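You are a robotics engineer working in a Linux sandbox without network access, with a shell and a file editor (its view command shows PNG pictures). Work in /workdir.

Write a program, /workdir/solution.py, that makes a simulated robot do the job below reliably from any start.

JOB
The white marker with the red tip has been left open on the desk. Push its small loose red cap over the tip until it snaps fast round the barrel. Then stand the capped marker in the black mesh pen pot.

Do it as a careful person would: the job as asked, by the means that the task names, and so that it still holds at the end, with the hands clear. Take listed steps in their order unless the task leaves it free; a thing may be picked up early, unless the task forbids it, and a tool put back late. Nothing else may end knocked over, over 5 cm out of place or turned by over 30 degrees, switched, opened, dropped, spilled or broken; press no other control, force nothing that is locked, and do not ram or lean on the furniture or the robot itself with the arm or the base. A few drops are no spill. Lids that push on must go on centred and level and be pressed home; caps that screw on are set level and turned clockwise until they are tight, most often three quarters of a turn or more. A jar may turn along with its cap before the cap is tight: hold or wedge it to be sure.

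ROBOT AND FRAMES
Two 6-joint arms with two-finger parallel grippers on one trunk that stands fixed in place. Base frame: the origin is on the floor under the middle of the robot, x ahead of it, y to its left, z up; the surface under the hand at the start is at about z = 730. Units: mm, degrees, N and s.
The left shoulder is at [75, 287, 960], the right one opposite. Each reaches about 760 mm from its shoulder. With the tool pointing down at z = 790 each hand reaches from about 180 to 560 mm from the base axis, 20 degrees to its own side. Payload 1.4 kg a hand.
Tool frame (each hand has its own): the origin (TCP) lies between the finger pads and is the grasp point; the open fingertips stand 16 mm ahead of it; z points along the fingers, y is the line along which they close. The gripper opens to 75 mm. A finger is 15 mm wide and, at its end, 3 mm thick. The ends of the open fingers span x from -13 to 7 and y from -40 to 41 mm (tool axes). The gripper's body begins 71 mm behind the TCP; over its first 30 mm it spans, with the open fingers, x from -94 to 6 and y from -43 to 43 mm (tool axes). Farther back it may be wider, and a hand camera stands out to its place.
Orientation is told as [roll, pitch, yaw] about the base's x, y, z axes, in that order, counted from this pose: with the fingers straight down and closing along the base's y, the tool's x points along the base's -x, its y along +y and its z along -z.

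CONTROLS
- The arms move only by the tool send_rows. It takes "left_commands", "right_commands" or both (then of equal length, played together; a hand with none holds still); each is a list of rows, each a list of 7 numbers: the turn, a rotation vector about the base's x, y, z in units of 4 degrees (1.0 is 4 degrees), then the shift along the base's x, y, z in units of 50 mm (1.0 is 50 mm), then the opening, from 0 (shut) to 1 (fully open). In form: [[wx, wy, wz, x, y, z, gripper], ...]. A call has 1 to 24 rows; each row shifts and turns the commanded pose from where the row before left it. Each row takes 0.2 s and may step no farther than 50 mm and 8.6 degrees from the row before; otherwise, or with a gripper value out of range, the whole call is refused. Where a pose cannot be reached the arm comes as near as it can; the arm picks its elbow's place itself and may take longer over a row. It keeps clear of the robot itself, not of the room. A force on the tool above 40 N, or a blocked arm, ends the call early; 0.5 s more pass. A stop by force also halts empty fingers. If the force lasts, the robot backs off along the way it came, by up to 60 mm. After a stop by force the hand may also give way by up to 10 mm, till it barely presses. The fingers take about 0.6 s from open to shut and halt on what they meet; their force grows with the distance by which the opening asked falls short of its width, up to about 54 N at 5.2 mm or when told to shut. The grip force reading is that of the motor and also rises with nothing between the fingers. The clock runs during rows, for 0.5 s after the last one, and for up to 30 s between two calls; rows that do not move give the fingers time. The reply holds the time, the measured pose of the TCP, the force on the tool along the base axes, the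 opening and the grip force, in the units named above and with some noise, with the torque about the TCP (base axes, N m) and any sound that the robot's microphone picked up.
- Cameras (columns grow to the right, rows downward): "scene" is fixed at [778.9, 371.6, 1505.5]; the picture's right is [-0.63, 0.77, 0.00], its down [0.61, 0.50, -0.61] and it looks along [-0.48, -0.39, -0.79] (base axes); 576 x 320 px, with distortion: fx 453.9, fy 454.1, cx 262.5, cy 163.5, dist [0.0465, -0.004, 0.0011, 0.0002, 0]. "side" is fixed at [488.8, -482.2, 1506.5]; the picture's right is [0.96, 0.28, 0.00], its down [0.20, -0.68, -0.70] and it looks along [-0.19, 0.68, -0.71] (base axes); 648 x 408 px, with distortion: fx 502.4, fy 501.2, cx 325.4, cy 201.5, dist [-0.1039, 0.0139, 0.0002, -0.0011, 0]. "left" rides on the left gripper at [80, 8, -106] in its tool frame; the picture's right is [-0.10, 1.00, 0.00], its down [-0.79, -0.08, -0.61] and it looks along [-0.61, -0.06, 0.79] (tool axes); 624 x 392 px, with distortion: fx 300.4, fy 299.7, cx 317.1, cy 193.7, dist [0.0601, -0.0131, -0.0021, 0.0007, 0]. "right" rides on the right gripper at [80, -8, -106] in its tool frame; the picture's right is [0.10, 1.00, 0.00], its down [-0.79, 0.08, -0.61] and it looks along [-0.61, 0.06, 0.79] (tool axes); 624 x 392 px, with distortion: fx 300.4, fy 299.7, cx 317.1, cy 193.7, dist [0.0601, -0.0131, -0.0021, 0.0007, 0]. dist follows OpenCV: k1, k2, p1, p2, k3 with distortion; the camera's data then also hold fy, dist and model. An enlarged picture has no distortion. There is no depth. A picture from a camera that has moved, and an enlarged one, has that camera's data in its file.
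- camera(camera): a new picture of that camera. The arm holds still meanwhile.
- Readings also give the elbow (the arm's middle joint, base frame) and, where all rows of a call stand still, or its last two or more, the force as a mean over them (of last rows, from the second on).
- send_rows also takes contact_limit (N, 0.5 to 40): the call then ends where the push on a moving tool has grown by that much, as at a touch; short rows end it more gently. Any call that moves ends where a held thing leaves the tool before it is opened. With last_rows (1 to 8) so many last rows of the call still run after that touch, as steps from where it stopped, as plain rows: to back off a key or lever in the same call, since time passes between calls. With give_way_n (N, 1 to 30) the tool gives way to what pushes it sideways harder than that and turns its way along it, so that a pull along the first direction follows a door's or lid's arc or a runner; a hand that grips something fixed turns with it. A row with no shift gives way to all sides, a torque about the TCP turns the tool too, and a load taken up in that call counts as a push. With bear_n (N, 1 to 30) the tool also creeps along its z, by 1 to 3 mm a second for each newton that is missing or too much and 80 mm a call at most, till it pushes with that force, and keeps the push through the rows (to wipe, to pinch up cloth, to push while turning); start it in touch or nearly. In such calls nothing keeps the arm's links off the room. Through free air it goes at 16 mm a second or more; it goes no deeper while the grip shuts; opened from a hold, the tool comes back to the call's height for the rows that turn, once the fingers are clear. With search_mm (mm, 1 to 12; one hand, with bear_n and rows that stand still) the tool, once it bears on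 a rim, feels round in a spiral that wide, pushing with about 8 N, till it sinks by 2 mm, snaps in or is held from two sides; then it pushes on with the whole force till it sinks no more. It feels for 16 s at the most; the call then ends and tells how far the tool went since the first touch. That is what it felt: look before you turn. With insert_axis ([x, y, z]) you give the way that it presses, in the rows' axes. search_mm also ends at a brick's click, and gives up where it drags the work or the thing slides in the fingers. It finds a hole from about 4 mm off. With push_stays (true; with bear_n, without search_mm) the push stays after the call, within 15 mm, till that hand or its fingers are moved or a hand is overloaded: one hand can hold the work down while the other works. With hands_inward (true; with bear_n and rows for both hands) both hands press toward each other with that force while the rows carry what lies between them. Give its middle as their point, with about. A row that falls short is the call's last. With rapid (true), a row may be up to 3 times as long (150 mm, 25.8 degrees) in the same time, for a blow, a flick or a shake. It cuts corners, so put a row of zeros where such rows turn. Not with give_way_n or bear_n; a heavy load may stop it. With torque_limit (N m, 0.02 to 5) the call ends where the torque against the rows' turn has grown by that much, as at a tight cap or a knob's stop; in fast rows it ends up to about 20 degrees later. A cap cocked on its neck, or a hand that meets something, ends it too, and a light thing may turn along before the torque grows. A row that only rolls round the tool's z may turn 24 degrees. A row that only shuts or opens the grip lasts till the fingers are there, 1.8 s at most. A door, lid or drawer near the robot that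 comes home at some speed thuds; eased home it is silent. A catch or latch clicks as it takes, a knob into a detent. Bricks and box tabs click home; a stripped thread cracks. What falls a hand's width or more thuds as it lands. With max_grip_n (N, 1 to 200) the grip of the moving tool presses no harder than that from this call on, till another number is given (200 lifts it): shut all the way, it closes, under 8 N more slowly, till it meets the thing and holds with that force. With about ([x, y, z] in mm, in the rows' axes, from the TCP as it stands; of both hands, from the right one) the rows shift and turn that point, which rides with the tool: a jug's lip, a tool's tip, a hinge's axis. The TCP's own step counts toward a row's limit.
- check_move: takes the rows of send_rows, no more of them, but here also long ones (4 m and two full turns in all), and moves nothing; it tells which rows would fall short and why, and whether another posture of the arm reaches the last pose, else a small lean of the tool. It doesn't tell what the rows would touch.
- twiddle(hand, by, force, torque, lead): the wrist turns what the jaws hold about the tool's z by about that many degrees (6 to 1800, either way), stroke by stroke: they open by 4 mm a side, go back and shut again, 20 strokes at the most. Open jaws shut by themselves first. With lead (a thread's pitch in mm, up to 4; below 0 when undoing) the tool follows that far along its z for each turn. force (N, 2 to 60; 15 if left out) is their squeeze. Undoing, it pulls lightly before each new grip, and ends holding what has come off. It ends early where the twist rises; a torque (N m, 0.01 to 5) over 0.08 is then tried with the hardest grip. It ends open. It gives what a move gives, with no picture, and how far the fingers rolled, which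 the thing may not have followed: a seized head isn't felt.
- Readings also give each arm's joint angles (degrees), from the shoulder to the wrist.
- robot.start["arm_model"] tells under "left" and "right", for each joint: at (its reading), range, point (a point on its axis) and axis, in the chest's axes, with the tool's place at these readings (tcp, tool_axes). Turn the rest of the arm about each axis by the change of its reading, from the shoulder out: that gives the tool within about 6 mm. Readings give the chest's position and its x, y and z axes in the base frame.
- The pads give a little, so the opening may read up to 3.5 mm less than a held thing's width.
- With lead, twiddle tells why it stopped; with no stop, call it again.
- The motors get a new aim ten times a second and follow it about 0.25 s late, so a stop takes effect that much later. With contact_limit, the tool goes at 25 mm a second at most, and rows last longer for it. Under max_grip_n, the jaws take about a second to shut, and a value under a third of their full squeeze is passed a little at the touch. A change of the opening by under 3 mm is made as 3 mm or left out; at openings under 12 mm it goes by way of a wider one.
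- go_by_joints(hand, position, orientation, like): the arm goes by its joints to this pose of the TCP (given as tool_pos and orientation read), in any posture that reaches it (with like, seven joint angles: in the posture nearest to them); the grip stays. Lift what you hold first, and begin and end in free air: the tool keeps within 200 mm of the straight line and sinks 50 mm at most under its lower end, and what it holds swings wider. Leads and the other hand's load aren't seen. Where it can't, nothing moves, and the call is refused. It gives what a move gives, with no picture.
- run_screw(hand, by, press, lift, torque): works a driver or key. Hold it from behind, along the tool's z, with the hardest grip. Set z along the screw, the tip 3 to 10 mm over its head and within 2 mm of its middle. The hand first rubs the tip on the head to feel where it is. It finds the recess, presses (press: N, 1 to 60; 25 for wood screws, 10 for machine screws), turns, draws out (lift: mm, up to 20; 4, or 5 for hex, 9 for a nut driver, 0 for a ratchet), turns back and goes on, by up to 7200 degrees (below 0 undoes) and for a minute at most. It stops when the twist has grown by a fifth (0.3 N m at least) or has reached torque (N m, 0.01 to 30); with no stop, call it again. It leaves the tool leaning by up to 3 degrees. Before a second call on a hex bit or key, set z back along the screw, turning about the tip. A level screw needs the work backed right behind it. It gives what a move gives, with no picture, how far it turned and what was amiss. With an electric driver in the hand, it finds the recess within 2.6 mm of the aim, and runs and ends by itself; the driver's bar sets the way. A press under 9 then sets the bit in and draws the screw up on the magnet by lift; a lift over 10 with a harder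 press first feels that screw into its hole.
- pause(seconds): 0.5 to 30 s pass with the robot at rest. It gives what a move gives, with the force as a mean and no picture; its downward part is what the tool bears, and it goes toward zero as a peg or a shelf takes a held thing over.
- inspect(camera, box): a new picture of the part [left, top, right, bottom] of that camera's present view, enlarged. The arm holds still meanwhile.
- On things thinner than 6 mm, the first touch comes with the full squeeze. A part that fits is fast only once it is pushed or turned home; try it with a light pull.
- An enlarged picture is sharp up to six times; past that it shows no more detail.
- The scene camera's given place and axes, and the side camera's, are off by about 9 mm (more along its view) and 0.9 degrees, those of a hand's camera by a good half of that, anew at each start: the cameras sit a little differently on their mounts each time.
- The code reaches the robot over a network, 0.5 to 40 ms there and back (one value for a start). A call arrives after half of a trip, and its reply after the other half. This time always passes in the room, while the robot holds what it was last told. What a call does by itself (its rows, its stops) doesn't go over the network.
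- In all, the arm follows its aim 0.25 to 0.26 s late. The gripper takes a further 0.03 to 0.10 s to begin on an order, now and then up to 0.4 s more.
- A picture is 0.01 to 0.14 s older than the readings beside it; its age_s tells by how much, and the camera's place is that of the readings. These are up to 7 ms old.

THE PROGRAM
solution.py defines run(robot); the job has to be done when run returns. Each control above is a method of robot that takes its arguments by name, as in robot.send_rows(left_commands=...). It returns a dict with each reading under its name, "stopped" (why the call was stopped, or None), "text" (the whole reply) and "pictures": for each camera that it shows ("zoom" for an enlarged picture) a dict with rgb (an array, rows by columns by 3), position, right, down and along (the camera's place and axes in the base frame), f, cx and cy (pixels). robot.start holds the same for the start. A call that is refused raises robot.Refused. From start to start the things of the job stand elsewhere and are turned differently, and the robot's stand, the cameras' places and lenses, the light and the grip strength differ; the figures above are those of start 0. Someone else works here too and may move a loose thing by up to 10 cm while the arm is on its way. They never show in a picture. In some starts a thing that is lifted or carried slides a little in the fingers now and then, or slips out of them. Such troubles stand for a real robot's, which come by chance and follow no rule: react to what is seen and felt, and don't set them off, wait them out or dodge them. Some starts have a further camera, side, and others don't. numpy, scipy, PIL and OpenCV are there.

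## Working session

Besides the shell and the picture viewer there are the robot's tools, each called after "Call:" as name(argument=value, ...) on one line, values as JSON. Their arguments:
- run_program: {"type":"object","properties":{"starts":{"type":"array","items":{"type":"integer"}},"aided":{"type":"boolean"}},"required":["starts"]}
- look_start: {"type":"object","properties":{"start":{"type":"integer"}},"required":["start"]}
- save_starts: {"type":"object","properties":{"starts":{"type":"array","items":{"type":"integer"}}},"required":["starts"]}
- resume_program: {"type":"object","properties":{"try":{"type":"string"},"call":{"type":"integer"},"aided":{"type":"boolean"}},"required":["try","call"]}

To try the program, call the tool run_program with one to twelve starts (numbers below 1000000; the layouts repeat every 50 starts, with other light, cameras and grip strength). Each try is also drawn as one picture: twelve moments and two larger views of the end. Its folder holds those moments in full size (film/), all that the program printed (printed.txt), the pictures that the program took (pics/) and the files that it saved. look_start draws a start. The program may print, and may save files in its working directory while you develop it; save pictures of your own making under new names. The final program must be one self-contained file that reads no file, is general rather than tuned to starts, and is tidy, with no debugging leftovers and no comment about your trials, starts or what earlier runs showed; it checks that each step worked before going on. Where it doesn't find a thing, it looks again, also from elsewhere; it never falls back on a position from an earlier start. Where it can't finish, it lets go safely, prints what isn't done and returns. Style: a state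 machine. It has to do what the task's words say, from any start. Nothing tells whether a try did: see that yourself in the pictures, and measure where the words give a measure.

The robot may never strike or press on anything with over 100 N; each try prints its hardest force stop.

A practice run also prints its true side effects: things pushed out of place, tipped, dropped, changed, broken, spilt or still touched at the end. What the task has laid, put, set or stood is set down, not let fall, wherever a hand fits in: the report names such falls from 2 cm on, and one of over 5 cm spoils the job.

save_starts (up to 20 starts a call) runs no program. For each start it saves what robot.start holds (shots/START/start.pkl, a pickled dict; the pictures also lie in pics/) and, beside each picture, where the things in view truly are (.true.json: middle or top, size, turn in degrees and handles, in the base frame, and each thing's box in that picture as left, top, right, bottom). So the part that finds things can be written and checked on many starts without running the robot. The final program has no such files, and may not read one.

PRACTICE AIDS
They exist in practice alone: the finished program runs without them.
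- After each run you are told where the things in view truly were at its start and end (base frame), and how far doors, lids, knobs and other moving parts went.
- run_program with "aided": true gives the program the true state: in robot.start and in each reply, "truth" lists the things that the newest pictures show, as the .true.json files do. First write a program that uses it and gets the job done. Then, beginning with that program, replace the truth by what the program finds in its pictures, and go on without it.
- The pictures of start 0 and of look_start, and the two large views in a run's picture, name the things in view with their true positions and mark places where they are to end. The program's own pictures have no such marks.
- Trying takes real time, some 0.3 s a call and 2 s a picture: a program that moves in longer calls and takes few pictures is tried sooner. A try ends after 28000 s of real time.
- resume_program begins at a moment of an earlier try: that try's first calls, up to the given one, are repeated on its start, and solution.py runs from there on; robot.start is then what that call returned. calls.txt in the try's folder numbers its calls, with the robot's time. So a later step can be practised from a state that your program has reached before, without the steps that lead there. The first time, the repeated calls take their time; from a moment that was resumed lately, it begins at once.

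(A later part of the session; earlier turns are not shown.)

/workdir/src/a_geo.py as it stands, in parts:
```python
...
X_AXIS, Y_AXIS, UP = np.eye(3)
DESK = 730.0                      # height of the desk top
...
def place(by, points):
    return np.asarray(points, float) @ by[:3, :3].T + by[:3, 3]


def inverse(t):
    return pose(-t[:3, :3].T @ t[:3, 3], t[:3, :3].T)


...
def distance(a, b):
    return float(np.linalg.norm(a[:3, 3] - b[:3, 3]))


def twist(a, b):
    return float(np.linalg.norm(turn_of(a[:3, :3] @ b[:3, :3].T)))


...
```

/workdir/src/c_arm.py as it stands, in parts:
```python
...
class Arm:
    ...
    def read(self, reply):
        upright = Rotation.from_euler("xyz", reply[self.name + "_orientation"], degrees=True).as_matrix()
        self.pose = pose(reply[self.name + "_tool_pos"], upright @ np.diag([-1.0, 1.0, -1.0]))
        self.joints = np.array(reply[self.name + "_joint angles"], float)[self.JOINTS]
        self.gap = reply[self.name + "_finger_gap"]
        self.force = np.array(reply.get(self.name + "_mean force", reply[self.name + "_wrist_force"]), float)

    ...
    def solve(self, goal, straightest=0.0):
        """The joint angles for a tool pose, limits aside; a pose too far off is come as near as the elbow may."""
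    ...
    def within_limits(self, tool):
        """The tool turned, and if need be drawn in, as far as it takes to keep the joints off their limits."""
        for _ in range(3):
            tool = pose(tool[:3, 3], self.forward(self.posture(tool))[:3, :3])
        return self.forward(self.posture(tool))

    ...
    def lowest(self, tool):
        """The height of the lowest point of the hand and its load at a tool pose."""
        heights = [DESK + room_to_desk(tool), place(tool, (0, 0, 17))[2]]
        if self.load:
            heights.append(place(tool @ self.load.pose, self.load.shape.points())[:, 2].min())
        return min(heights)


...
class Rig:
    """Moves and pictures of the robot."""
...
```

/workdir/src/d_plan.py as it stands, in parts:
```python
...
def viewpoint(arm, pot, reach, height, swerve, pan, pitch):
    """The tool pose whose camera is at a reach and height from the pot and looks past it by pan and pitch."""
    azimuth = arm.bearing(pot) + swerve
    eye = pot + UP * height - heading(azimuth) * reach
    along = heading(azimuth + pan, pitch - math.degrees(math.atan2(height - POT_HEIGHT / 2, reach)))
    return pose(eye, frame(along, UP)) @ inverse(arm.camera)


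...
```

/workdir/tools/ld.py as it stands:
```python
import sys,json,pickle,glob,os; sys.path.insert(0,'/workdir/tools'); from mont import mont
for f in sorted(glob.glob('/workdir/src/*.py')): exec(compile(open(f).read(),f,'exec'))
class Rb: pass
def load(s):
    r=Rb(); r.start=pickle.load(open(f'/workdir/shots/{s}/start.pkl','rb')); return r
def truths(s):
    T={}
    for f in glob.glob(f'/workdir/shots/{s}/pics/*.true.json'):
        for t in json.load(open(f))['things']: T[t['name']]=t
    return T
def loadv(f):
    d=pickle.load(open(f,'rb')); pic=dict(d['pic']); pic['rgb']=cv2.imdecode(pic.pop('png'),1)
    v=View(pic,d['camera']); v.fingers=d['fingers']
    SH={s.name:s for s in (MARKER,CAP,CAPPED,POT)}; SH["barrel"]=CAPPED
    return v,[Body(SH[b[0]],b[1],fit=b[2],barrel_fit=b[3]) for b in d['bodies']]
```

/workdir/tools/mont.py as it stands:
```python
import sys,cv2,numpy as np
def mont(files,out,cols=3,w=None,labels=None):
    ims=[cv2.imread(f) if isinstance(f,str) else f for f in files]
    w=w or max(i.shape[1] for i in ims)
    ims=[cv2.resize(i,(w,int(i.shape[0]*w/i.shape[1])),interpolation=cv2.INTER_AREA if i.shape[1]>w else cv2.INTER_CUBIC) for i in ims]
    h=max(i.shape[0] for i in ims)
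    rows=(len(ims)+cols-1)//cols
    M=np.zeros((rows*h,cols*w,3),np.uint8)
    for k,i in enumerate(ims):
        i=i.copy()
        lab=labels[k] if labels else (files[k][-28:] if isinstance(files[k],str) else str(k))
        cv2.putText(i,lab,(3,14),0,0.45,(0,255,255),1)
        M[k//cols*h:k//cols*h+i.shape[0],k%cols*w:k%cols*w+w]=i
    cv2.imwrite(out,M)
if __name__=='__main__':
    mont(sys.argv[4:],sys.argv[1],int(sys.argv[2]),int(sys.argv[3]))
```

Call:
run_program(starts=[69,70,71,72,73,74,75,76,77,78,79,80])

```text
start 69: the program ran to its end; ended at 192 s after 164 calls; force stops 0; side effects: none; picture: runs/033_start69/film.png
truly, at the start (base frame, mm): marker middle [317.0, 79.0, 739.0], turned -90.0 degrees; pen pot middle [516.0, 284.0, 779.0], turned 91.0 degrees; marker cap middle [400.0, -82.0, 750.0], turned -90.0 degrees; ink pad lid middle [310.0, 340.0, 742.0], turned to -0.0 degrees (shut 0.0, open 170.0); ink pad middle [314.0, 340.0, 735.0], turned -90.0 degrees; dial middle [500.0, -20.0, 778.0], turned to 0.0 degrees (shut 0.0, open 355.0); kitchen timer middle [500.0, -20.0, 747.0], turned -90.0 degrees; headphones middle [350.0, -320.0, 767.0], turned -70.0 degrees; pencil middle [530.0, -200.0, 734.0], turned -80.0 degrees; eraser middle [510.0, -280.0, 736.0], turned -65.0 degrees; desk bell middle [290.0, 560.0, 761.0], turned -90.0 degrees
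truly, at the end (base frame, mm): marker middle [523.0, 297.0, 797.0], turned 90.0 degrees; pen pot middle [516.0, 284.0, 779.0], turned 91.0 degrees; marker cap middle [524.0, 296.0, 849.0], turned -44.0 degrees; dial middle [500.0, -20.0, 778.0], turned to 0.0 degrees (shut 0.0, open 355.0); kitchen timer middle [500.0, -20.0, 747.0], turned -90.0 degrees; ink pad lid middle [310.0, 340.0, 742.0], turned to -0.0 degrees (shut 0.0, open 170.0); ink pad middle [314.0, 340.0, 735.0], turned -90.0 degrees; pencil middle [530.0, -200.0, 734.0], turned -80.0 degrees; eraser middle [510.0, -280.0, 736.0], turned -65.0 degrees; headphones middle [350.0, -320.0, 767.0], turned -70.0 degrees; stapler arm middle [711.0, 40.0, 771.0], turned to -0.0 degrees (shut 0.0, open 9.0); rubber stamp middle [700.0, 280.0, 769.0], turned 0.0 degrees; hole punch lever middle [730.0, -141.0, 788.0], turned to -0.0 degrees (shut 0.0, open 16.0); stapler middle [710.0, 40.0, 746.0], turned -10.0 degrees; desk bell middle [290.0, 560.0, 761.0], turned -90.0 degrees
truly, parts that move: ink pad lid turns from 0 (shut) to 170 (open) degrees: -0 at the start, -0 to -0 on the way, -0 at the end; dial turns from 0 (shut) to 355 (open) degrees: 0 at the start, 0 to 0 on the way, 0 at the end; hole punch lever turns from 0 (shut) to 16 (open) degrees: -0 at the start, -0 to -0 on the way, -0 at the end; stapler arm turns from 0 (shut) to 9 (open) degrees: -0 at the start, -0 to -0 on the way, -0 at the end
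Done: the capped marker stands in the pot.

start 70: the program ran to its end; ended at 179 s after 153 calls; force stops 0; side effects: none; picture: runs/033_start70/film.png
truly, at the start (base frame, mm): marker middle [366.0, -21.0, 739.0], turned -90.0 degrees; pen pot middle [622.0, 4.0, 779.0], turned 3.0 degrees; marker cap middle [450.0, -182.0, 750.0], turned -90.0 degrees; ink pad lid middle [360.0, 240.0, 742.0], turned to -0.0 degrees (shut 0.0, open 170.0); ink pad middle [364.0, 240.0, 735.0], turned -90.0 degrees; dial middle [550.0, -120.0, 778.0], turned to 0.0 degrees (shut 0.0, open 355.0); headphones middle [400.0, -420.0, 767.0], turned -70.0 degrees; kitchen timer middle [550.0, -120.0, 747.0], turned -90.0 degrees; pencil middle [580.0, -300.0, 734.0], turned -80.0 degrees; eraser middle [560.0, -380.0, 736.0], turned -65.0 degrees
truly, at the end (base frame, mm): marker middle [627.0, 4.0, 797.0], turned 61.0 degrees; pen pot middle [621.0, 4.0, 779.0], turned 3.0 degrees; dial middle [550.0, -120.0, 778.0], turned to 0.0 degrees (shut 0.0, open 355.0); kitchen timer middle [550.0, -120.0, 747.0], turned -90.0 degrees; marker cap middle [627.0, 3.0, 849.0], turned -76.0 degrees; pencil middle [580.0, -300.0, 734.0], turned -80.0 degrees; eraser middle [560.0, -380.0, 736.0], turned -65.0 degrees; hole punch lever middle [780.0, -241.0, 788.0], turned to -0.0 degrees (shut 0.0, open 16.0); stapler arm middle [761.0, -60.0, 771.0], turned to -0.0 degrees (shut 0.0, open 9.0); ink pad lid middle [360.0, 240.0, 742.0], turned to -0.0 degrees (shut 0.0, open 170.0); ink pad middle [364.0, 240.0, 735.0], turned -90.0 degrees; headphones middle [400.0, -420.0, 767.0], turned -70.0 degrees; stapler middle [760.0, -60.0, 746.0], turned -10.0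 degrees; hole punch middle [790.0, -240.0, 749.0], turned -85.0 degrees; calculator middle [670.0, -450.0, 740.0], turned -98.0 degrees; rubber stamp middle [750.0, 180.0, 769.0], turned 0.0 degrees
truly, parts that move: ink pad lid turns from 0 (shut) to 170 (open) degrees: -0 at the start, -0 to -0 on the way, -0 at the end; dial turns from 0 (shut) to 355 (open) degrees: 0 at the start, 0 to 0 on the way, 0 at the end; hole punch lever turns from 0 (shut) to 16 (open) degrees: -0 at the start, -0 to -0 on the way, -0 at the end; stapler arm turns from 0 (shut) to 9 (open) degrees: -0 at the start, -0 to -0 on the way, -0 at the end
Done: the capped marker stands in the pot.

start 71: the program ran to its end; ended at 170 s after 138 calls; force stops 0; side effects: none; picture: runs/033_start71/film.png
truly, at the start (base frame, mm): marker middle [367.0, 79.0, 739.0], turned -90.0 degrees; pen pot middle [476.0, 270.0, 779.0], turned -65.0 degrees; marker cap middle [450.0, -82.0, 750.0], turned -90.0 degrees; ink pad lid middle [360.0, 340.0, 742.0], turned to -0.0 degrees (shut 0.0, open 170.0); ink pad middle [364.0, 340.0, 735.0], turned -90.0 degrees; dial middle [550.0, -20.0, 778.0], turned to 0.0 degrees (shut 0.0, open 355.0); headphones middle [400.0, -320.0, 767.0], turned -70.0 degrees; kitchen timer middle [550.0, -20.0, 747.0], turned -90.0 degrees; pencil middle [580.0, -200.0, 734.0], turned -80.0 degrees
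truly, at the end (base frame, mm): marker middle [480.0, 265.0, 797.0], turned 80.0 degrees; pen pot middle [476.0, 270.0, 779.0], turned -65.0 degrees; dial middle [550.0, -20.0, 778.0], turned to 0.0 degrees (shut 0.0, open 355.0); kitchen timer middle [550.0, -20.0, 747.0], turned -90.0 degrees; marker cap middle [481.0, 264.0, 849.0], turned -48.0 degrees; ink pad lid middle [360.0, 340.0, 742.0], turned to -0.0 degrees (shut 0.0, open 170.0); ink pad middle [364.0, 340.0, 735.0], turned -90.0 degrees; pencil middle [580.0, -200.0, 734.0], turned -80.0 degrees; stapler arm middle [761.0, 40.0, 771.0], turned to -0.0 degrees (shut 0.0, open 9.0); eraser middle [560.0, -280.0, 736.0], turned -65.0 degrees; headphones middle [400.0, -320.0, 767.0], turned -70.0 degrees; hole punch lever middle [780.0, -141.0, 788.0], turned to -0.0 degrees (shut 0.0, open 16.0); stapler middle [760.0, 40.0, 746.0], turned -10.0 degrees; hole punch middle [790.0, -140.0, 749.0], turned -85.0 degrees; desk bell middle [340.0, 560.0, 761.0], turned -90.0 degrees
truly, parts that move: ink pad lid turns from 0 (shut) to 170 (open) degrees: -0 at the start, -0 to -0 on the way, -0 at the end; dial turns from 0 (shut) to 355 (open) degrees: 0 at the start, 0 to 0 on the way, 0 at the end; hole punch lever turns from 0 (shut) to 16 (open) degrees: -0 at the start, -0 to -0 on the way, -0 at the end; stapler arm turns from 0 (shut) to 9 (open) degrees: -0 at the start, -0 to -0 on the way, -0 at the end
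Done: the capped marker stands in the pot.

start 72: the program ran to its end; ended at 283 s after 243 calls; force stops 0; side effects: none; picture: runs/033_start72/film.png
truly, at the start (base frame, mm): marker middle [366.0, -21.0, 739.0], turned -90.0 degrees; pen pot middle [486.0, 174.0, 779.0], turned -150.0 degrees; ink pad lid middle [360.0, 240.0, 742.0], turned to -0.0 degrees (shut 0.0, open 170.0); ink pad middle [364.0, 240.0, 735.0], turned -90.0 degrees; marker cap middle [450.0, -182.0, 750.0], turned -90.0 degrees; dial middle [550.0, -120.0, 778.0], turned to 0.0 degrees (shut 0.0, open 355.0); kitchen timer middle [550.0, -120.0, 747.0], turned -90.0 degrees; headphones middle [400.0, -420.0, 767.0], turned -70.0 degrees
truly, at the end (base frame, mm): marker middle [492.0, 171.0, 797.0], turned 74.0 degrees; pen pot middle [486.0, 174.0, 779.0], turned -150.0 degrees; marker cap middle [493.0, 170.0, 849.0], turned -57.0 degrees; ink pad lid middle [360.0, 240.0, 742.0], turned to -0.0 degrees (shut 0.0, open 170.0); ink pad middle [364.0, 240.0, 735.0], turned -90.0 degrees; dial middle [550.0, -120.0, 778.0], turned to 0.0 degrees (shut 0.0, open 355.0); headphones middle [400.0, -420.0, 767.0], turned -70.0 degrees; kitchen timer middle [550.0, -120.0, 747.0], turned -90.0 degrees; pencil middle [580.0, -300.0, 734.0], turned -80.0 degrees; eraser middle [560.0, -380.0, 736.0], turned -65.0 degrees; desk bell middle [340.0, 460.0, 761.0], turned -90.0 degrees; calculator middle [670.0, -450.0, 740.0], turned -98.0 degrees; hole punch lever middle [780.0, -241.0, 788.0], turned to -0.0 degrees (shut 0.0, open 16.0); loan card middle [350.0, -600.0, 730.0], turned -90.0 degrees; loan card middle [500.0, -600.0, 730.0], turned -90.0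 degrees
truly, parts that move: ink pad lid turns from 0 (shut) to 170 (open) degrees: -0 at the start, -0 to -0 on the way, -0 at the end; dial turns from 0 (shut) to 355 (open) degrees: 0 at the start, 0 to 0 on the way, 0 at the end; hole punch lever turns from 0 (shut) to 16 (open) degrees: -0 at the start, -0 to -0 on the way, -0 at the end; stapler arm turns from 0 (shut) to 9 (open) degrees: -0 at the start, -0 to -0 on the way, -0 at the end
Done: the capped marker stands in the pot.

start 73: the program ran to its end; ended at 245 s after 212 calls; force stops 0; side effects: none; picture: runs/033_start73/film.png
truly, at the start (base frame, mm): marker middle [366.0, 79.0, 739.0], turned -90.0 degrees; pen pot middle [528.0, 257.0, 779.0], turned 143.0 degrees; headphones middle [400.0, -320.0, 767.0], turned -70.0 degrees; eraser middle [560.0, -280.0, 736.0], turned -65.0 degrees; pencil middle [580.0, -200.0, 734.0], turned -80.0 degrees; loan card middle [350.0, -500.0, 730.0], turned -90.0 degrees; marker cap middle [450.0, -82.0, 750.0], turned -90.0 degrees; loan card middle [500.0, -500.0, 730.0], turned -90.0 degrees; ink pad lid middle [360.0, 340.0, 742.0], turned to -0.0 degrees (shut 0.0, open 170.0); ink pad middle [364.0, 340.0, 735.0], turned -90.0 degrees; calculator middle [670.0, -350.0, 740.0], turned -98.0 degrees; dial middle [550.0, -20.0, 778.0], turned to 0.0 degrees (shut 0.0, open 355.0); kitchen timer middle [550.0, -20.0, 747.0], turned -90.0 degrees; hole punch lever middle [780.0, -141.0, 788.0], turned to -0.0 degrees (shut 0.0, open 16.0); desk bell middle [340.0, 560.0, 761.0], turned -90.0 degrees; desk lamp middle [721.0, -520.0, 958.0], turned -115.0 degrees
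truly, at the end (base frame, mm): marker middle [537.0, 256.0, 797.0], turned 68.0 degrees; pen pot middle [528.0, 257.0, 779.0], turned 144.0 degrees; dial middle [550.0, -20.0, 778.0], turned to 0.0 degrees (shut 0.0, open 355.0); marker cap middle [538.0, 255.0, 849.0], turned -43.0 degrees; kitchen timer middle [550.0, -20.0, 747.0], turned -90.0 degrees; ink pad lid middle [360.0, 340.0, 742.0], turned to -0.0 degrees (shut 0.0, open 170.0); ink pad middle [364.0, 340.0, 735.0], turned -90.0 degrees; pencil middle [580.0, -200.0, 734.0], turned -80.0 degrees; eraser middle [560.0, -280.0, 736.0], turned -65.0 degrees; stapler arm middle [761.0, 40.0, 771.0], turned to -0.0 degrees (shut 0.0, open 9.0); hole punch lever middle [780.0, -141.0, 788.0], turned to -0.0 degrees (shut 0.0, open 16.0); headphones middle [400.0, -320.0, 767.0], turned -70.0 degrees; stapler middle [760.0, 40.0, 746.0], turned -10.0 degrees; hole punch middle [790.0, -140.0, 749.0], turned -85.0 degrees; desk bell middle [340.0, 560.0, 761.0], turned -90.0 degrees; calculator middle [670.0, -350.0, 740.0], turned -98.0 degrees
truly, parts that move: ink pad lid turns from 0 (shut) to 170 (open) degrees: -0 at the start, -0 to -0 on the way, -0 at the end; dial turns from 0 (shut) to 355 (open) degrees: 0 at the start, 0 to 0 on the way, 0 at the end; hole punch lever turns from 0 (shut) to 16 (open) degrees: -0 at the start, -0 to -0 on the way, -0 at the end; stapler arm turns from 0 (shut) to 9 (open) degrees: -0 at the start, -0 to -0 on the way, -0 at the end
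Done: the capped marker stands in the pot.

start 74: the program ran to its end; ended at 181 s after 155 calls; force stops 0; side effects: none; picture: runs/033_start74/film.png
truly, at the start (base frame, mm): marker middle [416.0, -21.0, 739.0], turned -90.0 degrees; pen pot middle [722.0, 90.0, 779.0], turned 50.0 degrees; marker cap middle [500.0, -182.0, 750.0], turned -90.0 degrees; ink pad lid middle [410.0, 240.0, 742.0], turned to -0.0 degrees (shut 0.0, open 170.0); ink pad middle [414.0, 240.0, 735.0], turned -90.0 degrees; dial middle [600.0, -120.0, 778.0], turned to 0.0 degrees (shut 0.0, open 355.0); headphones middle [450.0, -420.0, 767.0], turned -70.0 degrees; kitchen timer middle [600.0, -120.0, 747.0], turned -90.0 degrees
truly, at the end (base frame, mm): marker middle [725.0, 92.0, 797.0], turned 81.0 degrees; pen pot middle [721.0, 91.0, 779.0], turned 51.0 degrees; dial middle [600.0, -120.0, 778.0], turned to 0.0 degrees (shut 0.0, open 355.0); marker cap middle [726.0, 91.0, 849.0], turned -60.0 degrees; kitchen timer middle [600.0, -120.0, 747.0], turned -90.0 degrees; pencil middle [630.0, -300.0, 734.0], turned -80.0 degrees; ink pad lid middle [410.0, 240.0, 742.0], turned to -0.0 degrees (shut 0.0, open 170.0); ink pad middle [414.0, 240.0, 735.0], turned -90.0 degrees; headphones middle [450.0, -420.0, 767.0], turned -70.0 degrees; eraser middle [610.0, -380.0, 736.0], turned -65.0 degrees; stapler arm middle [811.0, -60.0, 771.0], turned to -0.0 degrees (shut 0.0, open 9.0); rubber stamp middle [800.0, 180.0, 769.0], turned 0.0 degrees; stapler middle [810.0, -60.0, 746.0], turned -10.0 degrees; hole punch lever middle [830.0, -241.0, 788.0], turned to -0.0 degrees (shut 0.0, open 16.0)
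truly, parts that move: ink pad lid turns from 0 (shut) to 170 (open) degrees: -0 at the start, -0 to -0 on the way, -0 at the end; dial turns from 0 (shut) to 355 (open) degrees: 0 at the start, 0 to 0 on the way, 0 at the end; hole punch lever turns from 0 (shut) to 16 (open) degrees: -0 at the start, -0 to -0 on the way, -0 at the end; stapler arm turns from 0 (shut) to 9 (open) degrees: -0 at the start, -0 to -0 on the way, -0 at the end
Done: the capped marker stands in the pot.

start 75: the program ran to its end; ended at 184 s after 157 calls; force stops 0; side effects: none; picture: runs/033_start75/film.png
truly, at the start (base frame, mm): marker middle [366.0, -21.0, 739.0], turned -90.0 degrees; pen pot middle [471.0, 130.0, 779.0], turned -140.0 degrees; marker cap middle [450.0, -182.0, 750.0], turned -90.0 degrees; ink pad lid middle [360.0, 240.0, 742.0], turned to -0.0 degrees (shut 0.0, open 170.0); ink pad middle [364.0, 240.0, 735.0], turned -90.0 degrees; dial middle [550.0, -120.0, 778.0], turned to 0.0 degrees (shut 0.0, open 355.0); kitchen timer middle [550.0, -120.0, 747.0], turned -90.0 degrees; headphones middle [400.0, -420.0, 767.0], turned -70.0 degrees; pencil middle [580.0, -300.0, 734.0], turned -80.0 degrees
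truly, at the end (base frame, mm): marker middle [479.0, 118.0, 797.0], turned 57.0 degrees; pen pot middle [471.0, 130.0, 779.0], turned -140.0 degrees; marker cap middle [480.0, 117.0, 849.0], turned -62.0 degrees; ink pad lid middle [360.0, 240.0, 742.0], turned to -0.0 degrees (shut 0.0, open 170.0); ink pad middle [364.0, 240.0, 735.0], turned -90.0 degrees; dial middle [550.0, -120.0, 778.0], turned to 0.0 degrees (shut 0.0, open 355.0); kitchen timer middle [550.0, -120.0, 747.0], turned -90.0 degrees; headphones middle [400.0, -420.0, 767.0], turned -70.0 degrees; pencil middle [580.0, -300.0, 734.0], turned -80.0 degrees; eraser middle [560.0, -380.0, 736.0], turned -65.0 degrees; desk bell middle [340.0, 460.0, 761.0], turned -90.0 degrees; hole punch lever middle [780.0, -241.0, 788.0], turned to -0.0 degrees (shut 0.0, open 16.0)
truly, parts that move: ink pad lid turns from 0 (shut) to 170 (open) degrees: -0 at the start, -0 to -0 on the way, -0 at the end; dial turns from 0 (shut) to 355 (open) degrees: 0 at the start, 0 to 0 on the way, 0 at the end; hole punch lever turns from 0 (shut) to 16 (open) degrees: -0 at the start, -0 to -0 on the way, -0 at the end; stapler arm turns from 0 (shut) to 9 (open) degrees: -0 at the start, -0 to -0 on the way, -0 at the end
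Done: the capped marker stands in the pot.

start 76: the program ran to its end; ended at 180 s after 159 calls; force stops 0; side effects: none; picture: runs/033_start76/film.png
truly, at the start (base frame, mm): marker middle [417.0, 29.0, 739.0], turned -90.0 degrees; pen pot middle [522.0, 143.0, 779.0], turned 130.0 degrees; ink pad lid middle [410.0, 290.0, 742.0], turned to -0.0 degrees (shut 0.0, open 170.0); ink pad middle [414.0, 290.0, 735.0], turned -90.0 degrees; marker cap middle [500.0, -132.0, 750.0], turned -90.0 degrees; dial middle [600.0, -70.0, 778.0], turned to 0.0 degrees (shut 0.0, open 355.0); headphones middle [450.0, -370.0, 767.0], turned -70.0 degrees; kitchen timer middle [600.0, -70.0, 747.0], turned -90.0 degrees
truly, at the end (base frame, mm): marker middle [531.0, 147.0, 797.0], turned -129.0 degrees; pen pot middle [522.0, 143.0, 779.0], turned 130.0 degrees; dial middle [600.0, -70.0, 778.0], turned to 0.0 degrees (shut 0.0, open 355.0); kitchen timer middle [600.0, -70.0, 747.0], turned -90.0 degrees; marker cap middle [532.0, 145.0, 849.0], turned -65.0 degrees; pencil middle [630.0, -250.0, 734.0], turned -80.0 degrees; ink pad lid middle [410.0, 290.0, 742.0], turned to -0.0 degrees (shut 0.0, open 170.0); ink pad middle [414.0, 290.0, 735.0], turned -90.0 degrees; headphones middle [450.0, -370.0, 767.0], turned -70.0 degrees; eraser middle [610.0, -330.0, 736.0], turned -65.0 degrees; stapler arm middle [811.0, -10.0, 771.0], turned to -0.0 degrees (shut 0.0, open 9.0); hole punch lever middle [830.0, -191.0, 788.0], turned to -0.0 degrees (shut 0.0, open 16.0); stapler middle [810.0, -10.0, 746.0], turned -10.0 degrees
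truly, parts that move: ink pad lid turns from 0 (shut) to 170 (open) degrees: -0 at the start, -0 to -0 on the way, -0 at the end; dial turns from 0 (shut) to 355 (open) degrees: 0 at the start, 0 to 0 on the way, 0 at the end; hole punch lever turns from 0 (shut) to 16 (open) degrees: -0 at the start, -0 to -0 on the way, -0 at the end; stapler arm turns from 0 (shut) to 9 (open) degrees: -0 at the start, -0 to -0 on the way, -0 at the end
Done: the capped marker stands in the pot.

start 77: the program ran to its end; ended at 235 s after 218 calls; force stops 0; side effects: none; picture: runs/033_start77/film.png
truly, at the start (base frame, mm): marker middle [317.0, 79.0, 739.0], turned -90.0 degrees; pen pot middle [551.0, 131.0, 779.0], turned -95.0 degrees; marker cap middle [400.0, -82.0, 750.0], turned -90.0 degrees; ink pad lid middle [310.0, 340.0, 742.0], turned to -0.0 degrees (shut 0.0, open 170.0); ink pad middle [314.0, 340.0, 735.0], turned -90.0 degrees; dial middle [500.0, -20.0, 778.0], turned to 0.0 degrees (shut 0.0, open 355.0); kitchen timer middle [500.0, -20.0, 747.0], turned -90.0 degrees; headphones middle [350.0, -320.0, 767.0], turned -70.0 degrees; pencil middle [530.0, -200.0, 734.0], turned -80.0 degrees; eraser middle [510.0, -280.0, 736.0], turned -65.0 degrees
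truly, at the end (base frame, mm): marker middle [555.0, 123.0, 797.0], turned 168.0 degrees; pen pot middle [551.0, 131.0, 779.0], turned -95.0 degrees; dial middle [500.0, -20.0, 778.0], turned to 0.0 degrees (shut 0.0, open 355.0); marker cap middle [556.0, 124.0, 849.0], turned 27.0 degrees; kitchen timer middle [500.0, -20.0, 747.0], turned -90.0 degrees; pencil middle [530.0, -200.0, 734.0], turned -80.0 degrees; eraser middle [510.0, -280.0, 736.0], turned -65.0 degrees; hole punch lever middle [730.0, -141.0, 788.0], turned to -0.0 degrees (shut 0.0, open 16.0); stapler arm middle [711.0, 40.0, 771.0], turned to -0.0 degrees (shut 0.0, open 9.0); ink pad lid middle [310.0, 340.0, 742.0], turned to -0.0 degrees (shut 0.0, open 170.0); headphones middle [350.0, -320.0, 767.0], turned -70.0 degrees; ink pad middle [314.0, 340.0, 735.0], turned -90.0 degrees; hole punch middle [740.0, -140.0, 749.0], turned -85.0 degrees; stapler middle [710.0, 40.0, 746.0], turned -10.0 degrees; calculator middle [620.0, -350.0, 740.0], turned -98.0 degrees; rubber stamp middle [700.0, 280.0, 769.0], turned 0.0 degrees
truly, parts that move: ink pad lid turns from 0 (shut) to 170 (open) degrees: -0 at the start, -0 to -0 on the way, -0 at the end; dial turns from 0 (shut) to 355 (open) degrees: 0 at the start, 0 to 0 on the way, 0 at the end; hole punch lever turns from 0 (shut) to 16 (open) degrees: -0 at the start, -0 to -0 on the way, -0 at the end; stapler arm turns from 0 (shut) to 9 (open) degrees: -0 at the start, -0 to -0 on the way, -0 at the end
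Done: the capped marker stands in the pot.

start 78: the program ran to its end; ended at 178 s after 144 calls; force stops 0; side effects: none; picture: runs/033_start78/film.png
truly, at the start (base frame, mm): marker middle [366.0, 29.0, 739.0], turned -90.0 degrees; pen pot middle [684.0, 101.0, 779.0], turned -136.0 degrees; ink pad lid middle [360.0, 290.0, 742.0], turned to -0.0 degrees (shut 0.0, open 170.0); ink pad middle [364.0, 290.0, 735.0], turned -90.0 degrees; marker cap middle [450.0, -132.0, 750.0], turned -90.0 degrees; dial middle [550.0, -70.0, 778.0], turned to 0.0 degrees (shut 0.0, open 355.0); kitchen timer middle [550.0, -70.0, 747.0], turned -90.0 degrees; headphones middle [400.0, -370.0, 767.0], turned -70.0 degrees; desk bell middle [340.0, 510.0, 761.0], turned -90.0 degrees
truly, at the end (base frame, mm): marker middle [687.0, 97.0, 797.0], turned 55.0 degrees; pen pot middle [683.0, 101.0, 779.0], turned -137.0 degrees; dial middle [550.0, -70.0, 778.0], turned to 0.0 degrees (shut 0.0, open 355.0); kitchen timer middle [550.0, -70.0, 747.0], turned -90.0 degrees; marker cap middle [687.0, 96.0, 849.0], turned -87.0 degrees; pencil middle [580.0, -250.0, 734.0], turned -80.0 degrees; eraser middle [560.0, -330.0, 736.0], turned -65.0 degrees; ink pad lid middle [360.0, 290.0, 742.0], turned to -0.0 degrees (shut 0.0, open 170.0); stapler arm middle [761.0, -10.0, 771.0], turned to -0.0 degrees (shut 0.0, open 9.0); hole punch lever middle [780.0, -191.0, 788.0], turned to -0.0 degrees (shut 0.0, open 16.0); ink pad middle [364.0, 290.0, 735.0], turned -90.0 degrees; headphones middle [400.0, -370.0, 767.0], turned -70.0 degrees; stapler middle [760.0, -10.0, 746.0], turned -10.0 degrees; hole punch middle [790.0, -190.0, 749.0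], turned -85.0 degrees; rubber stamp middle [750.0, 230.0, 769.0], turned 0.0 degrees; calculator middle [670.0, -400.0, 740.0], turned -98.0 degrees
truly, parts that move: ink pad lid turns from 0 (shut) to 170 (open) degrees: -0 at the start, -0 to -0 on the way, -0 at the end; dial turns from 0 (shut) to 355 (open) degrees: 0 at the start, 0 to 0 on the way, 0 at the end; hole punch lever turns from 0 (shut) to 16 (open) degrees: -0 at the start, -0 to -0 on the way, -0 at the end; stapler arm turns from 0 (shut) to 9 (open) degrees: -0 at the start, -0 to -0 on the way, -0 at the end
Done: the capped marker stands in the pot.

start 79: the program ran to its end; ended at 178 s after 144 calls; force stops 0; side effects: none; picture: runs/033_start79/film.png
truly, at the start (base frame, mm): marker middle [367.0, 79.0, 739.0], turned -90.0 degrees; pen pot middle [535.0, 189.0, 779.0], turned -24.0 degrees; marker cap middle [450.0, -82.0, 750.0], turned -90.0 degrees; ink pad lid middle [360.0, 340.0, 742.0], turned to -0.0 degrees (shut 0.0, open 170.0); ink pad middle [364.0, 340.0, 735.0], turned -90.0 degrees; dial middle [550.0, -20.0, 778.0], turned to 0.0 degrees (shut 0.0, open 355.0); headphones middle [400.0, -320.0, 767.0], turned -70.0 degrees; kitchen timer middle [550.0, -20.0, 747.0], turned -90.0 degrees; pencil middle [580.0, -200.0, 734.0], turned -80.0 degrees
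truly, at the end (base frame, mm): marker middle [545.0, 185.0, 797.0], turned 32.0 degrees; pen pot middle [535.0, 189.0, 779.0], turned -24.0 degrees; marker cap middle [545.0, 184.0, 849.0], turned -98.0 degrees; dial middle [550.0, -20.0, 778.0], turned to 0.0 degrees (shut 0.0, open 355.0); kitchen timer middle [550.0, -20.0, 747.0], turned -90.0 degrees; ink pad lid middle [360.0, 340.0, 742.0], turned to -0.0 degrees (shut 0.0, open 170.0); ink pad middle [364.0, 340.0, 735.0], turned -90.0 degrees; pencil middle [580.0, -200.0, 734.0], turned -80.0 degrees; headphones middle [400.0, -320.0, 767.0], turned -70.0 degrees; eraser middle [560.0, -280.0, 736.0], turned -65.0 degrees; stapler arm middle [761.0, 40.0, 771.0], turned to -0.0 degrees (shut 0.0, open 9.0); hole punch lever middle [780.0, -141.0, 788.0], turned to -0.0 degrees (shut 0.0, open 16.0)
truly, parts that move: ink pad lid turns from 0 (shut) to 170 (open) degrees: -0 at the start, -0 to -0 on the way, -0 at the end; dial turns from 0 (shut) to 355 (open) degrees: 0 at the start, 0 to 0 on the way, 0 at the end; hole punch lever turns from 0 (shut) to 16 (open) degrees: -0 at the start, -0 to -0 on the way, -0 at the end; stapler arm turns from 0 (shut) to 9 (open) degrees: -0 at the start, -0 to -0 on the way, -0 at the end
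Done: the capped marker stands in the pot.

start 80: the program ran to its end; ended at 210 s after 185 calls; force stops 0; side effects: none; picture: runs/033_start80/film.png
truly, at the start (base frame, mm): marker middle [367.0, 29.0, 739.0], turned -90.0 degrees; pen pot middle [565.0, 93.0, 779.0], turned -155.0 degrees; marker cap middle [450.0, -132.0, 750.0], turned -90.0 degrees; dial middle [550.0, -70.0, 778.0], turned to 0.0 degrees (shut 0.0, open 355.0); headphones middle [400.0, -370.0, 767.0], turned -70.0 degrees; ink pad lid middle [360.0, 290.0, 742.0], turned to -0.0 degrees (shut 0.0, open 170.0); ink pad middle [364.0, 290.0, 735.0], turned -90.0 degrees; kitchen timer middle [550.0, -70.0, 747.0], turned -90.0 degrees; pencil middle [580.0, -250.0, 734.0], turned -80.0 degrees; eraser middle [560.0, -330.0, 736.0], turned -65.0 degrees
truly, at the end (base frame, mm): marker middle [570.0, 87.0, 797.0], turned -126.0 degrees; pen pot middle [565.0, 93.0, 779.0], turned -155.0 degrees; dial middle [550.0, -70.0, 778.0], turned to 0.0 degrees (shut 0.0, open 355.0); kitchen timer middle [550.0, -70.0, 747.0], turned -90.0 degrees; marker cap middle [571.0, 86.0, 849.0], turned -63.0 degrees; pencil middle [580.0, -250.0, 734.0], turned -80.0 degrees; eraser middle [560.0, -330.0, 736.0], turned -65.0 degrees; ink pad lid middle [360.0, 290.0, 742.0], turned to -0.0 degrees (shut 0.0, open 170.0); headphones middle [400.0, -370.0, 767.0], turned -70.0 degrees; ink pad middle [364.0, 290.0, 735.0], turned -90.0 degrees; stapler arm middle [761.0, -10.0, 771.0], turned to -0.0 degrees (shut 0.0, open 9.0); hole punch lever middle [780.0, -191.0, 788.0], turned to -0.0 degrees (shut 0.0, open 16.0); stapler middle [760.0, -10.0, 746.0], turned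 -10.0 degrees; hole punch middle [790.0, -190.0, 749.0], turned -85.0 degrees; calculator middle [670.0, -400.0, 740.0], turned -98.0 degrees
truly, parts that move: dial turns from 0 (shut) to 355 (open) degrees: 0 at the start, 0 to 0 on the way, 0 at the end; ink pad lid turns from 0 (shut) to 170 (open) degrees: -0 at the start, -0 to -0 on the way, -0 at the end; hole punch lever turns from 0 (shut) to 16 (open) degrees: -0 at the start, -0 to -0 on the way, -0 at the end; stapler arm turns from 0 (shut) to 9 (open) degrees: -0 at the start, -0 to -0 on the way, -0 at the end
Done: the capped marker stands in the pot.
```

```bash
cd /workdir && python3 tools/rep.py 12
```

```text
033_start69 | Done | sight [0.8, 0.91] joint [0.88, 0.93, 0.93] snap 13.0 pot 0.84 0.84 0.87 0.81 0.76 0.79  over 0.86/23 0.84/-2 | left 0.8 [ 13.  16. 115.] 11 ; right 0.59 [  4. -36.  99.] 9 ; scene 0.95 [ -3.  20. 105.] 2
033_start70 | Done | sight [0.86, 0.89] joint [0.9, 0.91] snap 10.0 pot 0.82 0.89 0.69 0.76  over 1.0/11 1.0/0 | left 0.94 [ 14.  -0. 114.] 7
033_start71 | Done | sight [0.86, 0.87] joint [0.93, 0.9] snap 10.0 pot 0.79 0.94 0.65 0.8  over 0.89/3 | left 0.87 [  6.  -4. 118.] 2
033_start72 | Done | sight [0.78, 0.91] joint [0.93, 0.91] snap 10.0 pot 0.82 0.88 0.89 0.82  over 0.99/-1 | left 0.94 [ 13.  -2. 115.] 8
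     take_marker held marker 1.0 0.38 moved [-3.6  0.3 -9. ] 31.4 in tool [13.9  0.3  7.5] [ 0.85  0.   -0.52]
     take_marker SETBACK the marker slid in the fingers
     take_marker held marker 0.95 0.71 moved [-3.7  0.5 -8. ] 29.6 in tool [13.6  0.3  7.4] [ 0.87  0.01 -0.5 ]
     take_marker SETBACK the marker slid in the fingers
     take_marker held marker 0.84 0.5 moved [ -6.7   0.7 -14.7] 40.9 in tool [12.1  0.5  4.3] [ 0.75  0.02 -0.66]
     take_marker SETBACK the marker slid in the fingers
033_start73 | Done | sight [0.0, 0.65] joint [0.9, 0.87] snap 13.0 pot 0.84 0.91 0.87 0.84  over 0.91/6 | left 0.97 [  5.  -2. 121.] 12
     take_marker SETBACK the marker is no longer where it was seen
     take_marker held marker 1.0 0.29 moved [-0.7  0.1 -6.2] 16.7 in tool [14.7  0.1  6.4] [ 0.96  0.   -0.29]
     take_marker SETBACK the marker slid in the fingers
     take_capped STOP stopped in row 6 (left hand): the held thing left the tool; the commanded pose is now the measured one
     take_capped SETBACK the capped marker slipped out of the fingers
     take_capped SHORT 24 [ -6.  15. -18.] [ 56.6  21.6 113.   45.  106.8 -97.2]
033_start74 | Done | sight [0.85, 0.92] joint [0.87, 0.94, 0.89] snap 13.0 pot 0.66 0.87 0.87 0.83  over 0.93/8 0.93/-1 | left 0.95 [ 10.   2. 116.] 6
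033_start75 | Done | sight [0.83, 0.88] joint [0.94, 0.83, 0.82, 0.84] snap 10.0 pot 0.83 0.87 0.87 0.82  over 0.98/1 | left 0.91 [  7. -12. 119.] 4
033_start76 | Done | sight [0.0, 0.73] joint [0.88, 0.92, 0.95] snap 13.0 pot 0.91 0.87 0.89 0.79  over 0.99/9 0.95/0 | left 0.94 [ 11.   4. 118.] 2
     take_marker SETBACK the marker is no longer where it was seen
033_start77 | Done | sight [0.8, 0.82] joint [0.91, 0.77, 0.9] snap 10.0 pot 0.77 0.93 0.91 0.84  over 1.0/4 | left 0.93 [ 11.  -7. 114.] 7
     take_marker STOP stopped in row 6 (left hand): the held thing left the tool; the commanded pose is now the measured one
     take_marker SETBACK the marker slipped out of the fingers
     take_capped STOP stopped in row 8 (left hand): the held thing left the tool; the commanded pose is now the measured one
     take_capped SETBACK the capped marker slipped out of the fingers
     take_capped STOP stopped in row 6 (left hand): the held thing left the tool; the commanded pose is now the measured one
     take_capped SETBACK the capped marker slipped out of the fingers
033_start78 | Done | sight [0.76, 0.93] joint [0.85, 0.86] snap 10.0 pot 0.92 0.81 0.89 0.81  over 0.82/-1 | left 0.91 [  9.  -3. 117.] 4
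     lower SHORT 22 [ -3.   1. -22.] [ 18.4  35.9 110.5 -37.7  89.9   0.5]
033_start79 | Done | sight [0.56, 0.95] joint [0.86, 0.86] snap 10.0 pot 0.92 0.93 0.82 0.81  over 0.93/-1 | left 0.82 [ 12.  -3. 117.] 3
     line_up SETBACK the tip was not seen in front of the cap
033_start80 | Done | sight [0.0, 0.58] joint [0.93, 0.95, 0.93, 0.95] snap 10.0 pot 0.91 0.9 0.9 0.83  over 1.0/15 1.0/-1 | left 0.94 [ 11.  -6. 116.] 11
     take_marker SETBACK the marker is no longer where it was seen
     line_up SETBACK the tip was not seen in front of the cap
```

```bash
cd /workdir && grep -B6 -A8 "tip was not" runs/033_start79/log.txt | cut -c1-200; grep -B4 -A6 "tip was not" runs/033_start80/log.txt | cut -c1-200; ls runs/033_start79/*.jpg | sed 's/.*\///' | tr '\n' ' '; ls runs/033_start80/*.jpg | sed 's/.*\///' | tr '\n' ' '
```

```text
== choose 44.6
== line_up 44.6
meeting 0.99 [418.  82. 880.] (array([-0.22, -0.84,  0.5 ]), array([ 12.,  27., 106.,  37.,  60.,  93.]), array([ 36.,  26., 127., -38.,  74.,  59.]), 48)
held marker 0.92 0.29 moved [ 0.5  0.1 -0.8] 0.2 in tool [14.6  0.2  7.2] [1.   0.01 0.  ]
held cap 1.0 0.0 moved [-0.   0.   0.1] 0.1 in tool [ 8.6 -0.  27.9] [-0.34 -0.   -0.94]
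sight marker 0.56 0.57 moved [-5.7  4.4 10.2] 4.2 in tool [35.7 12.1 97.2] [-0.34 -0.06 -0.94]
SETBACK the tip was not seen in front of the cap
== recover 58.0
== choose 63.0
== line_up 63.0
meeting 0.77 [418.  82. 880.] (array([-0.61, -0.61,  0.5 ]), array([  8.,  26., 132., -22.,  43.,  89.]), array([ 49.,  26., 135., -58., 104.,  30.]), 48)
held marker 0.82 0.25 moved [-0.4 -0.2  0.6] 0.1 in tool [14.2  0.1  7.8] [1.   0.01 0.  ]
held cap 1.0 0.0 moved [-0. -0.  0.] 0.1 in tool [ 8.6 -0.  27.9] [-0.34 -0.   -0.94]
sight marker 0.96 0.48 moved [-5.8  3.3  8. ] 5.2 in tool [31.3 10.2 94.2] [-0.3  -0.08 -0.95]
bring 42 [ 1.  -0.7 41.8] [-2.9 -1.   1.4] [-2.6  0.3  2.2]
meeting 1.0 [397.  36. 880.] (array([-0.22, -0.84,  0.5 ]), array([ 19.,  30., 100.,  44.,  61.,  97.]), array([ 32.,  18., 137., -36.,  72.,  65.]), 50)
held marker 0.9 0.29 moved [ 0.1 -0.1 -0.2] 0.4 in tool [15.6  0.3  8.6] [ 1.    0.   -0.01]
held cap 0.99 0.0 moved [ 0.2 -0.1 -0. ] 0.2 in tool [ 9.6  0.1 28.8] [-0.34 -0.01 -0.94]
sight marker 0.58 0.74 moved [-10.1  -0.1  16.7] 2.1 in tool [38.  15.1 89.3] [-0.34 -0.04 -0.94]
SETBACK the tip was not seen in front of the cap
== recover 70.8
== choose 76.0
== line_up 76.0
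meeting 1.0 [407. -19. 900.] (array([-0.61, -0.35,  0.71]), array([21., 48., 79., 48., 37., 68.]), array([ 46.,   4., 134., -10., 120.,  64.]), 50)
held marker 0.91 0.42 moved [ 0.1 -0.1 -0.1] 0.4 in tool [15.7  0.3  8.6] [ 1.    0.   -0.02]
held cap 1.0 0.0 moved [-0.2  0.   0.3] 0.1 in tool [ 9.4  0.  29.1] [-0.34 -0.   -0.94]
v001_search.jpg v002_search.jpg v003_pot.jpg v004_sight.jpg v005_sight.jpg v006_sight.jpg v007_sight.jpg v008_sight.jpg v009_held.jpg v010_sight.jpg v011_sight.jpg v012_sight.jpg v013_sight.jpg v014_held.jpg v015_held.jpg v016_held.jpg v017_sight.jpg v018_held.jpg v019_held.jpg v020_sight.jpg v021_joint.jpg v022_joint.jpg v023_joint.jpg v024_joint.jpg v025_held.jpg v026_sight.jpg v027_sight.jpg v028_sight.jpg v029_sight.jpg v030_held.jpg v031_pot.jpg v032_pot.jpg v033_held.jpg v034_over.jpg v035_pot.jpg v036_inpot.jpg v001_search.jpg v002_search.jpg v003_pot.jpg v004_sight.jpg v005_sight.jpg v006_sight.jpg v007_sight.jpg v008_sight.jpg v009_held.jpg v010_sight.jpg v011_sight.jpg v012_search.jpg v013_sight.jpg v014_sight.jpg v015_sight.jpg v016_sight.jpg v017_held.jpg v018_held.jpg v019_held.jpg v020_sight.jpg v021_held.jpg v022_held.jpg v023_sight.jpg v024_joint.jpg v025_joint.jpg v026_joint.jpg v027_joint.jpg v028_joint.jpg v029_joint.jpg v030_joint.jpg v031_joint.jpg v032_held.jpg v033_sight.jpg v034_sight.jpg v035_sight.jpg v036_sight.jpg v037_held.jpg v038_pot.jpg v039_pot.jpg v040_held.jpg v041_over.jpg v042_held.jpg v043_over.jpg v044_pot.jpg v045_inpot.jpg 
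```

```bash
cd /workdir && python3 tools/mont.py viz/m.png 3 520 runs/033_start79/v017_sight.jpg runs/033_start80/v020_sight.jpg runs/033_start79/v036_inpot.jpg runs/033_start69/v*_inpot.jpg
```

```text
(no output)
```

View /workdir/viz/m.png

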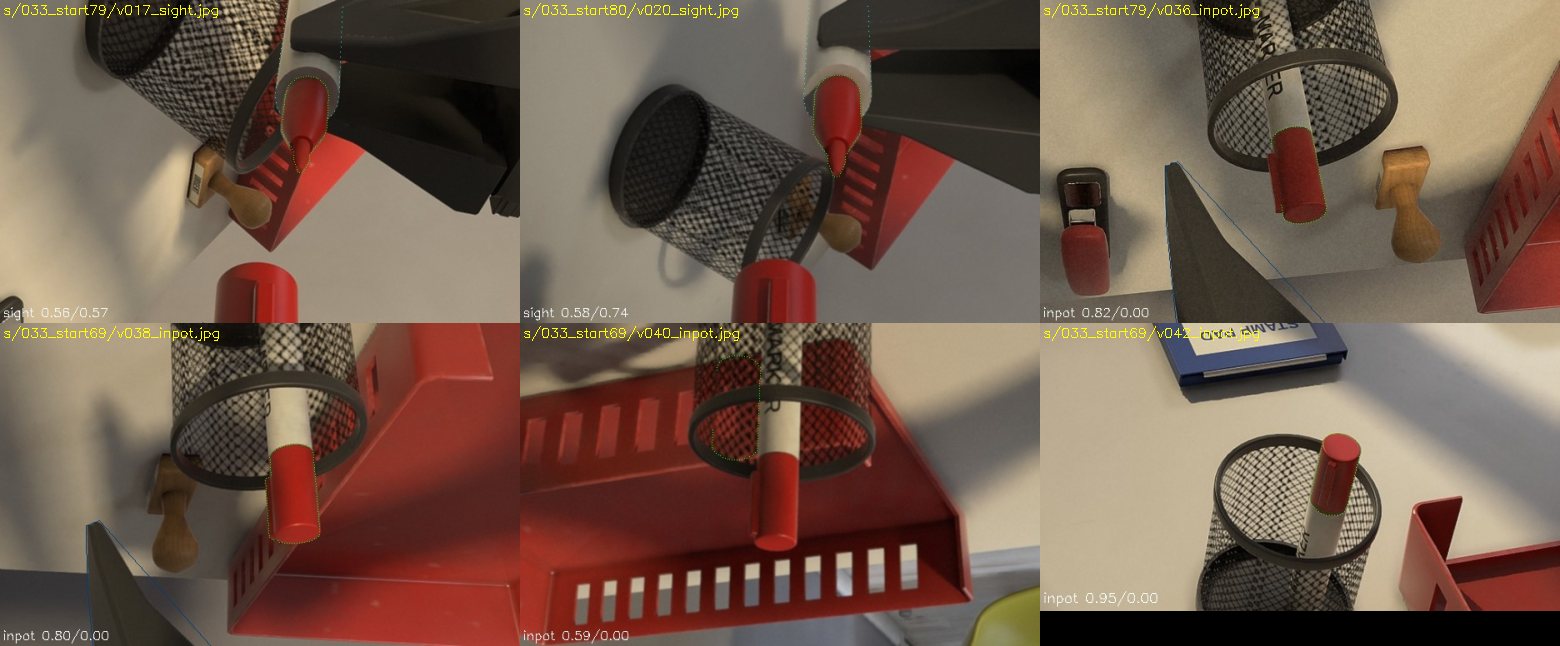

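```bash
cd /workdir && cat > tools/t28.py <<'EOF'
exec(open('/workdir/tools/ld.py').read())
note=lambda *a:None
rig=Rig(load(0)); L,R=rig.left,rig.right
for s in range(0,50,3):
    T=truths(s); pot=np.array(T['pen pot']['centre']); pot[2]=DESK
    t0=viewpoint(L,pot,150,340,0,0,8); t=L.within_limits(t0)
    loc=place(inverse(t@L.camera),np.array([pot,pot+UP*97,pot+UP*138])); px=loc[:,:2]/loc[:,2:]*300+(317,194)
    print(s,pot[:2],L.solve(t).round(),round(distance(t,t0)),round(twist(t,t0)),round(L.lowest(t)),px.round().tolist())
EOF
python3 tools/t28.py
```

```text
0 [565. 198.] [11. 46. 43. 84. 90.  5.] 0 9 945 [[317.0, 99.0], [317.0, 149.0], [317.0, 178.0]]
3 [553.   8.] [30. 52. 38. 84. 90.  5.] 49 9 923 [[317.0, 144.0], [317.0, 200.0], [317.0, 233.0]]
6 [626.  30.] [25. 55. 38. 84. 90.  5.] 108 6 901 [[318.0, 199.0], [318.0, 261.0], [318.0, 297.0]]
9 [645. 193.] [10. 53. 38. 84. 90.  5.] 73 7 914 [[317.0, 167.0], [317.0, 226.0], [318.0, 260.0]]
12 [459. 156.] [19. 30. 71. 81. 90.  5.] 0 0 945 [[317.0, 133.0], [317.0, 175.0], [317.0, 201.0]]
15 [594. 191.] [11. 50. 38. 84. 90.  5.] 17 10 936 [[317.0, 111.0], [317.0, 164.0], [317.0, 195.0]]
18 [622.  42.] [24. 54. 38. 84. 90.  5.] 99 6 905 [[317.0, 191.0], [318.0, 252.0], [318.0, 287.0]]
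21 [476. 270.] [ 3. 28. 74. 80. 90.  5.] 0 0 945 [[317.0, 133.0], [317.0, 175.0], [317.0, 201.0]]
24 [722.  90.] [17. 57. 38. 84. 90.  5.] 181 3 881 [[318.0, 257.0], [318.0, 324.0], [318.0, 363.0]]
27 [551. 131.] [18. 45. 46. 81. 90.  5.] 0 11 945 [[317.0, 92.0], [317.0, 143.0], [317.0, 173.0]]
30 [565.  93.] [22. 50. 38. 84. 90.  5.] 18 10 936 [[317.0, 112.0], [317.0, 165.0], [317.0, 196.0]]
33 [569.  91.] [22. 50. 38. 84. 90.  5.] 23 10 934 [[317.0, 117.0], [317.0, 171.0], [317.0, 203.0]]
36 [640. 238.] [ 6. 52. 38. 84. 90.  5.] 60 8 918 [[317.0, 155.0], [317.0, 213.0], [317.0, 246.0]]
39 [643.  79.] [20. 55. 38. 84. 90.  5.] 104 6 903 [[318.0, 196.0], [318.0, 257.0], [318.0, 293.0]]
42 [557.  83.] [23. 50. 38. 84. 90.  5.] 14 11 938 [[317.0, 108.0], [317.0, 161.0], [317.0, 191.0]]
45 [589. 115.] [19. 51. 38. 84. 90.  5.] 35 9 929 [[317.0, 130.0], [317.0, 185.0], [317.0, 217.0]]
48 [660.  88.] [19. 55. 38. 84. 90.  5.] 118 5 898 [[318.0, 208.0], [318.0, 270.0], [318.0, 306.0]]
```

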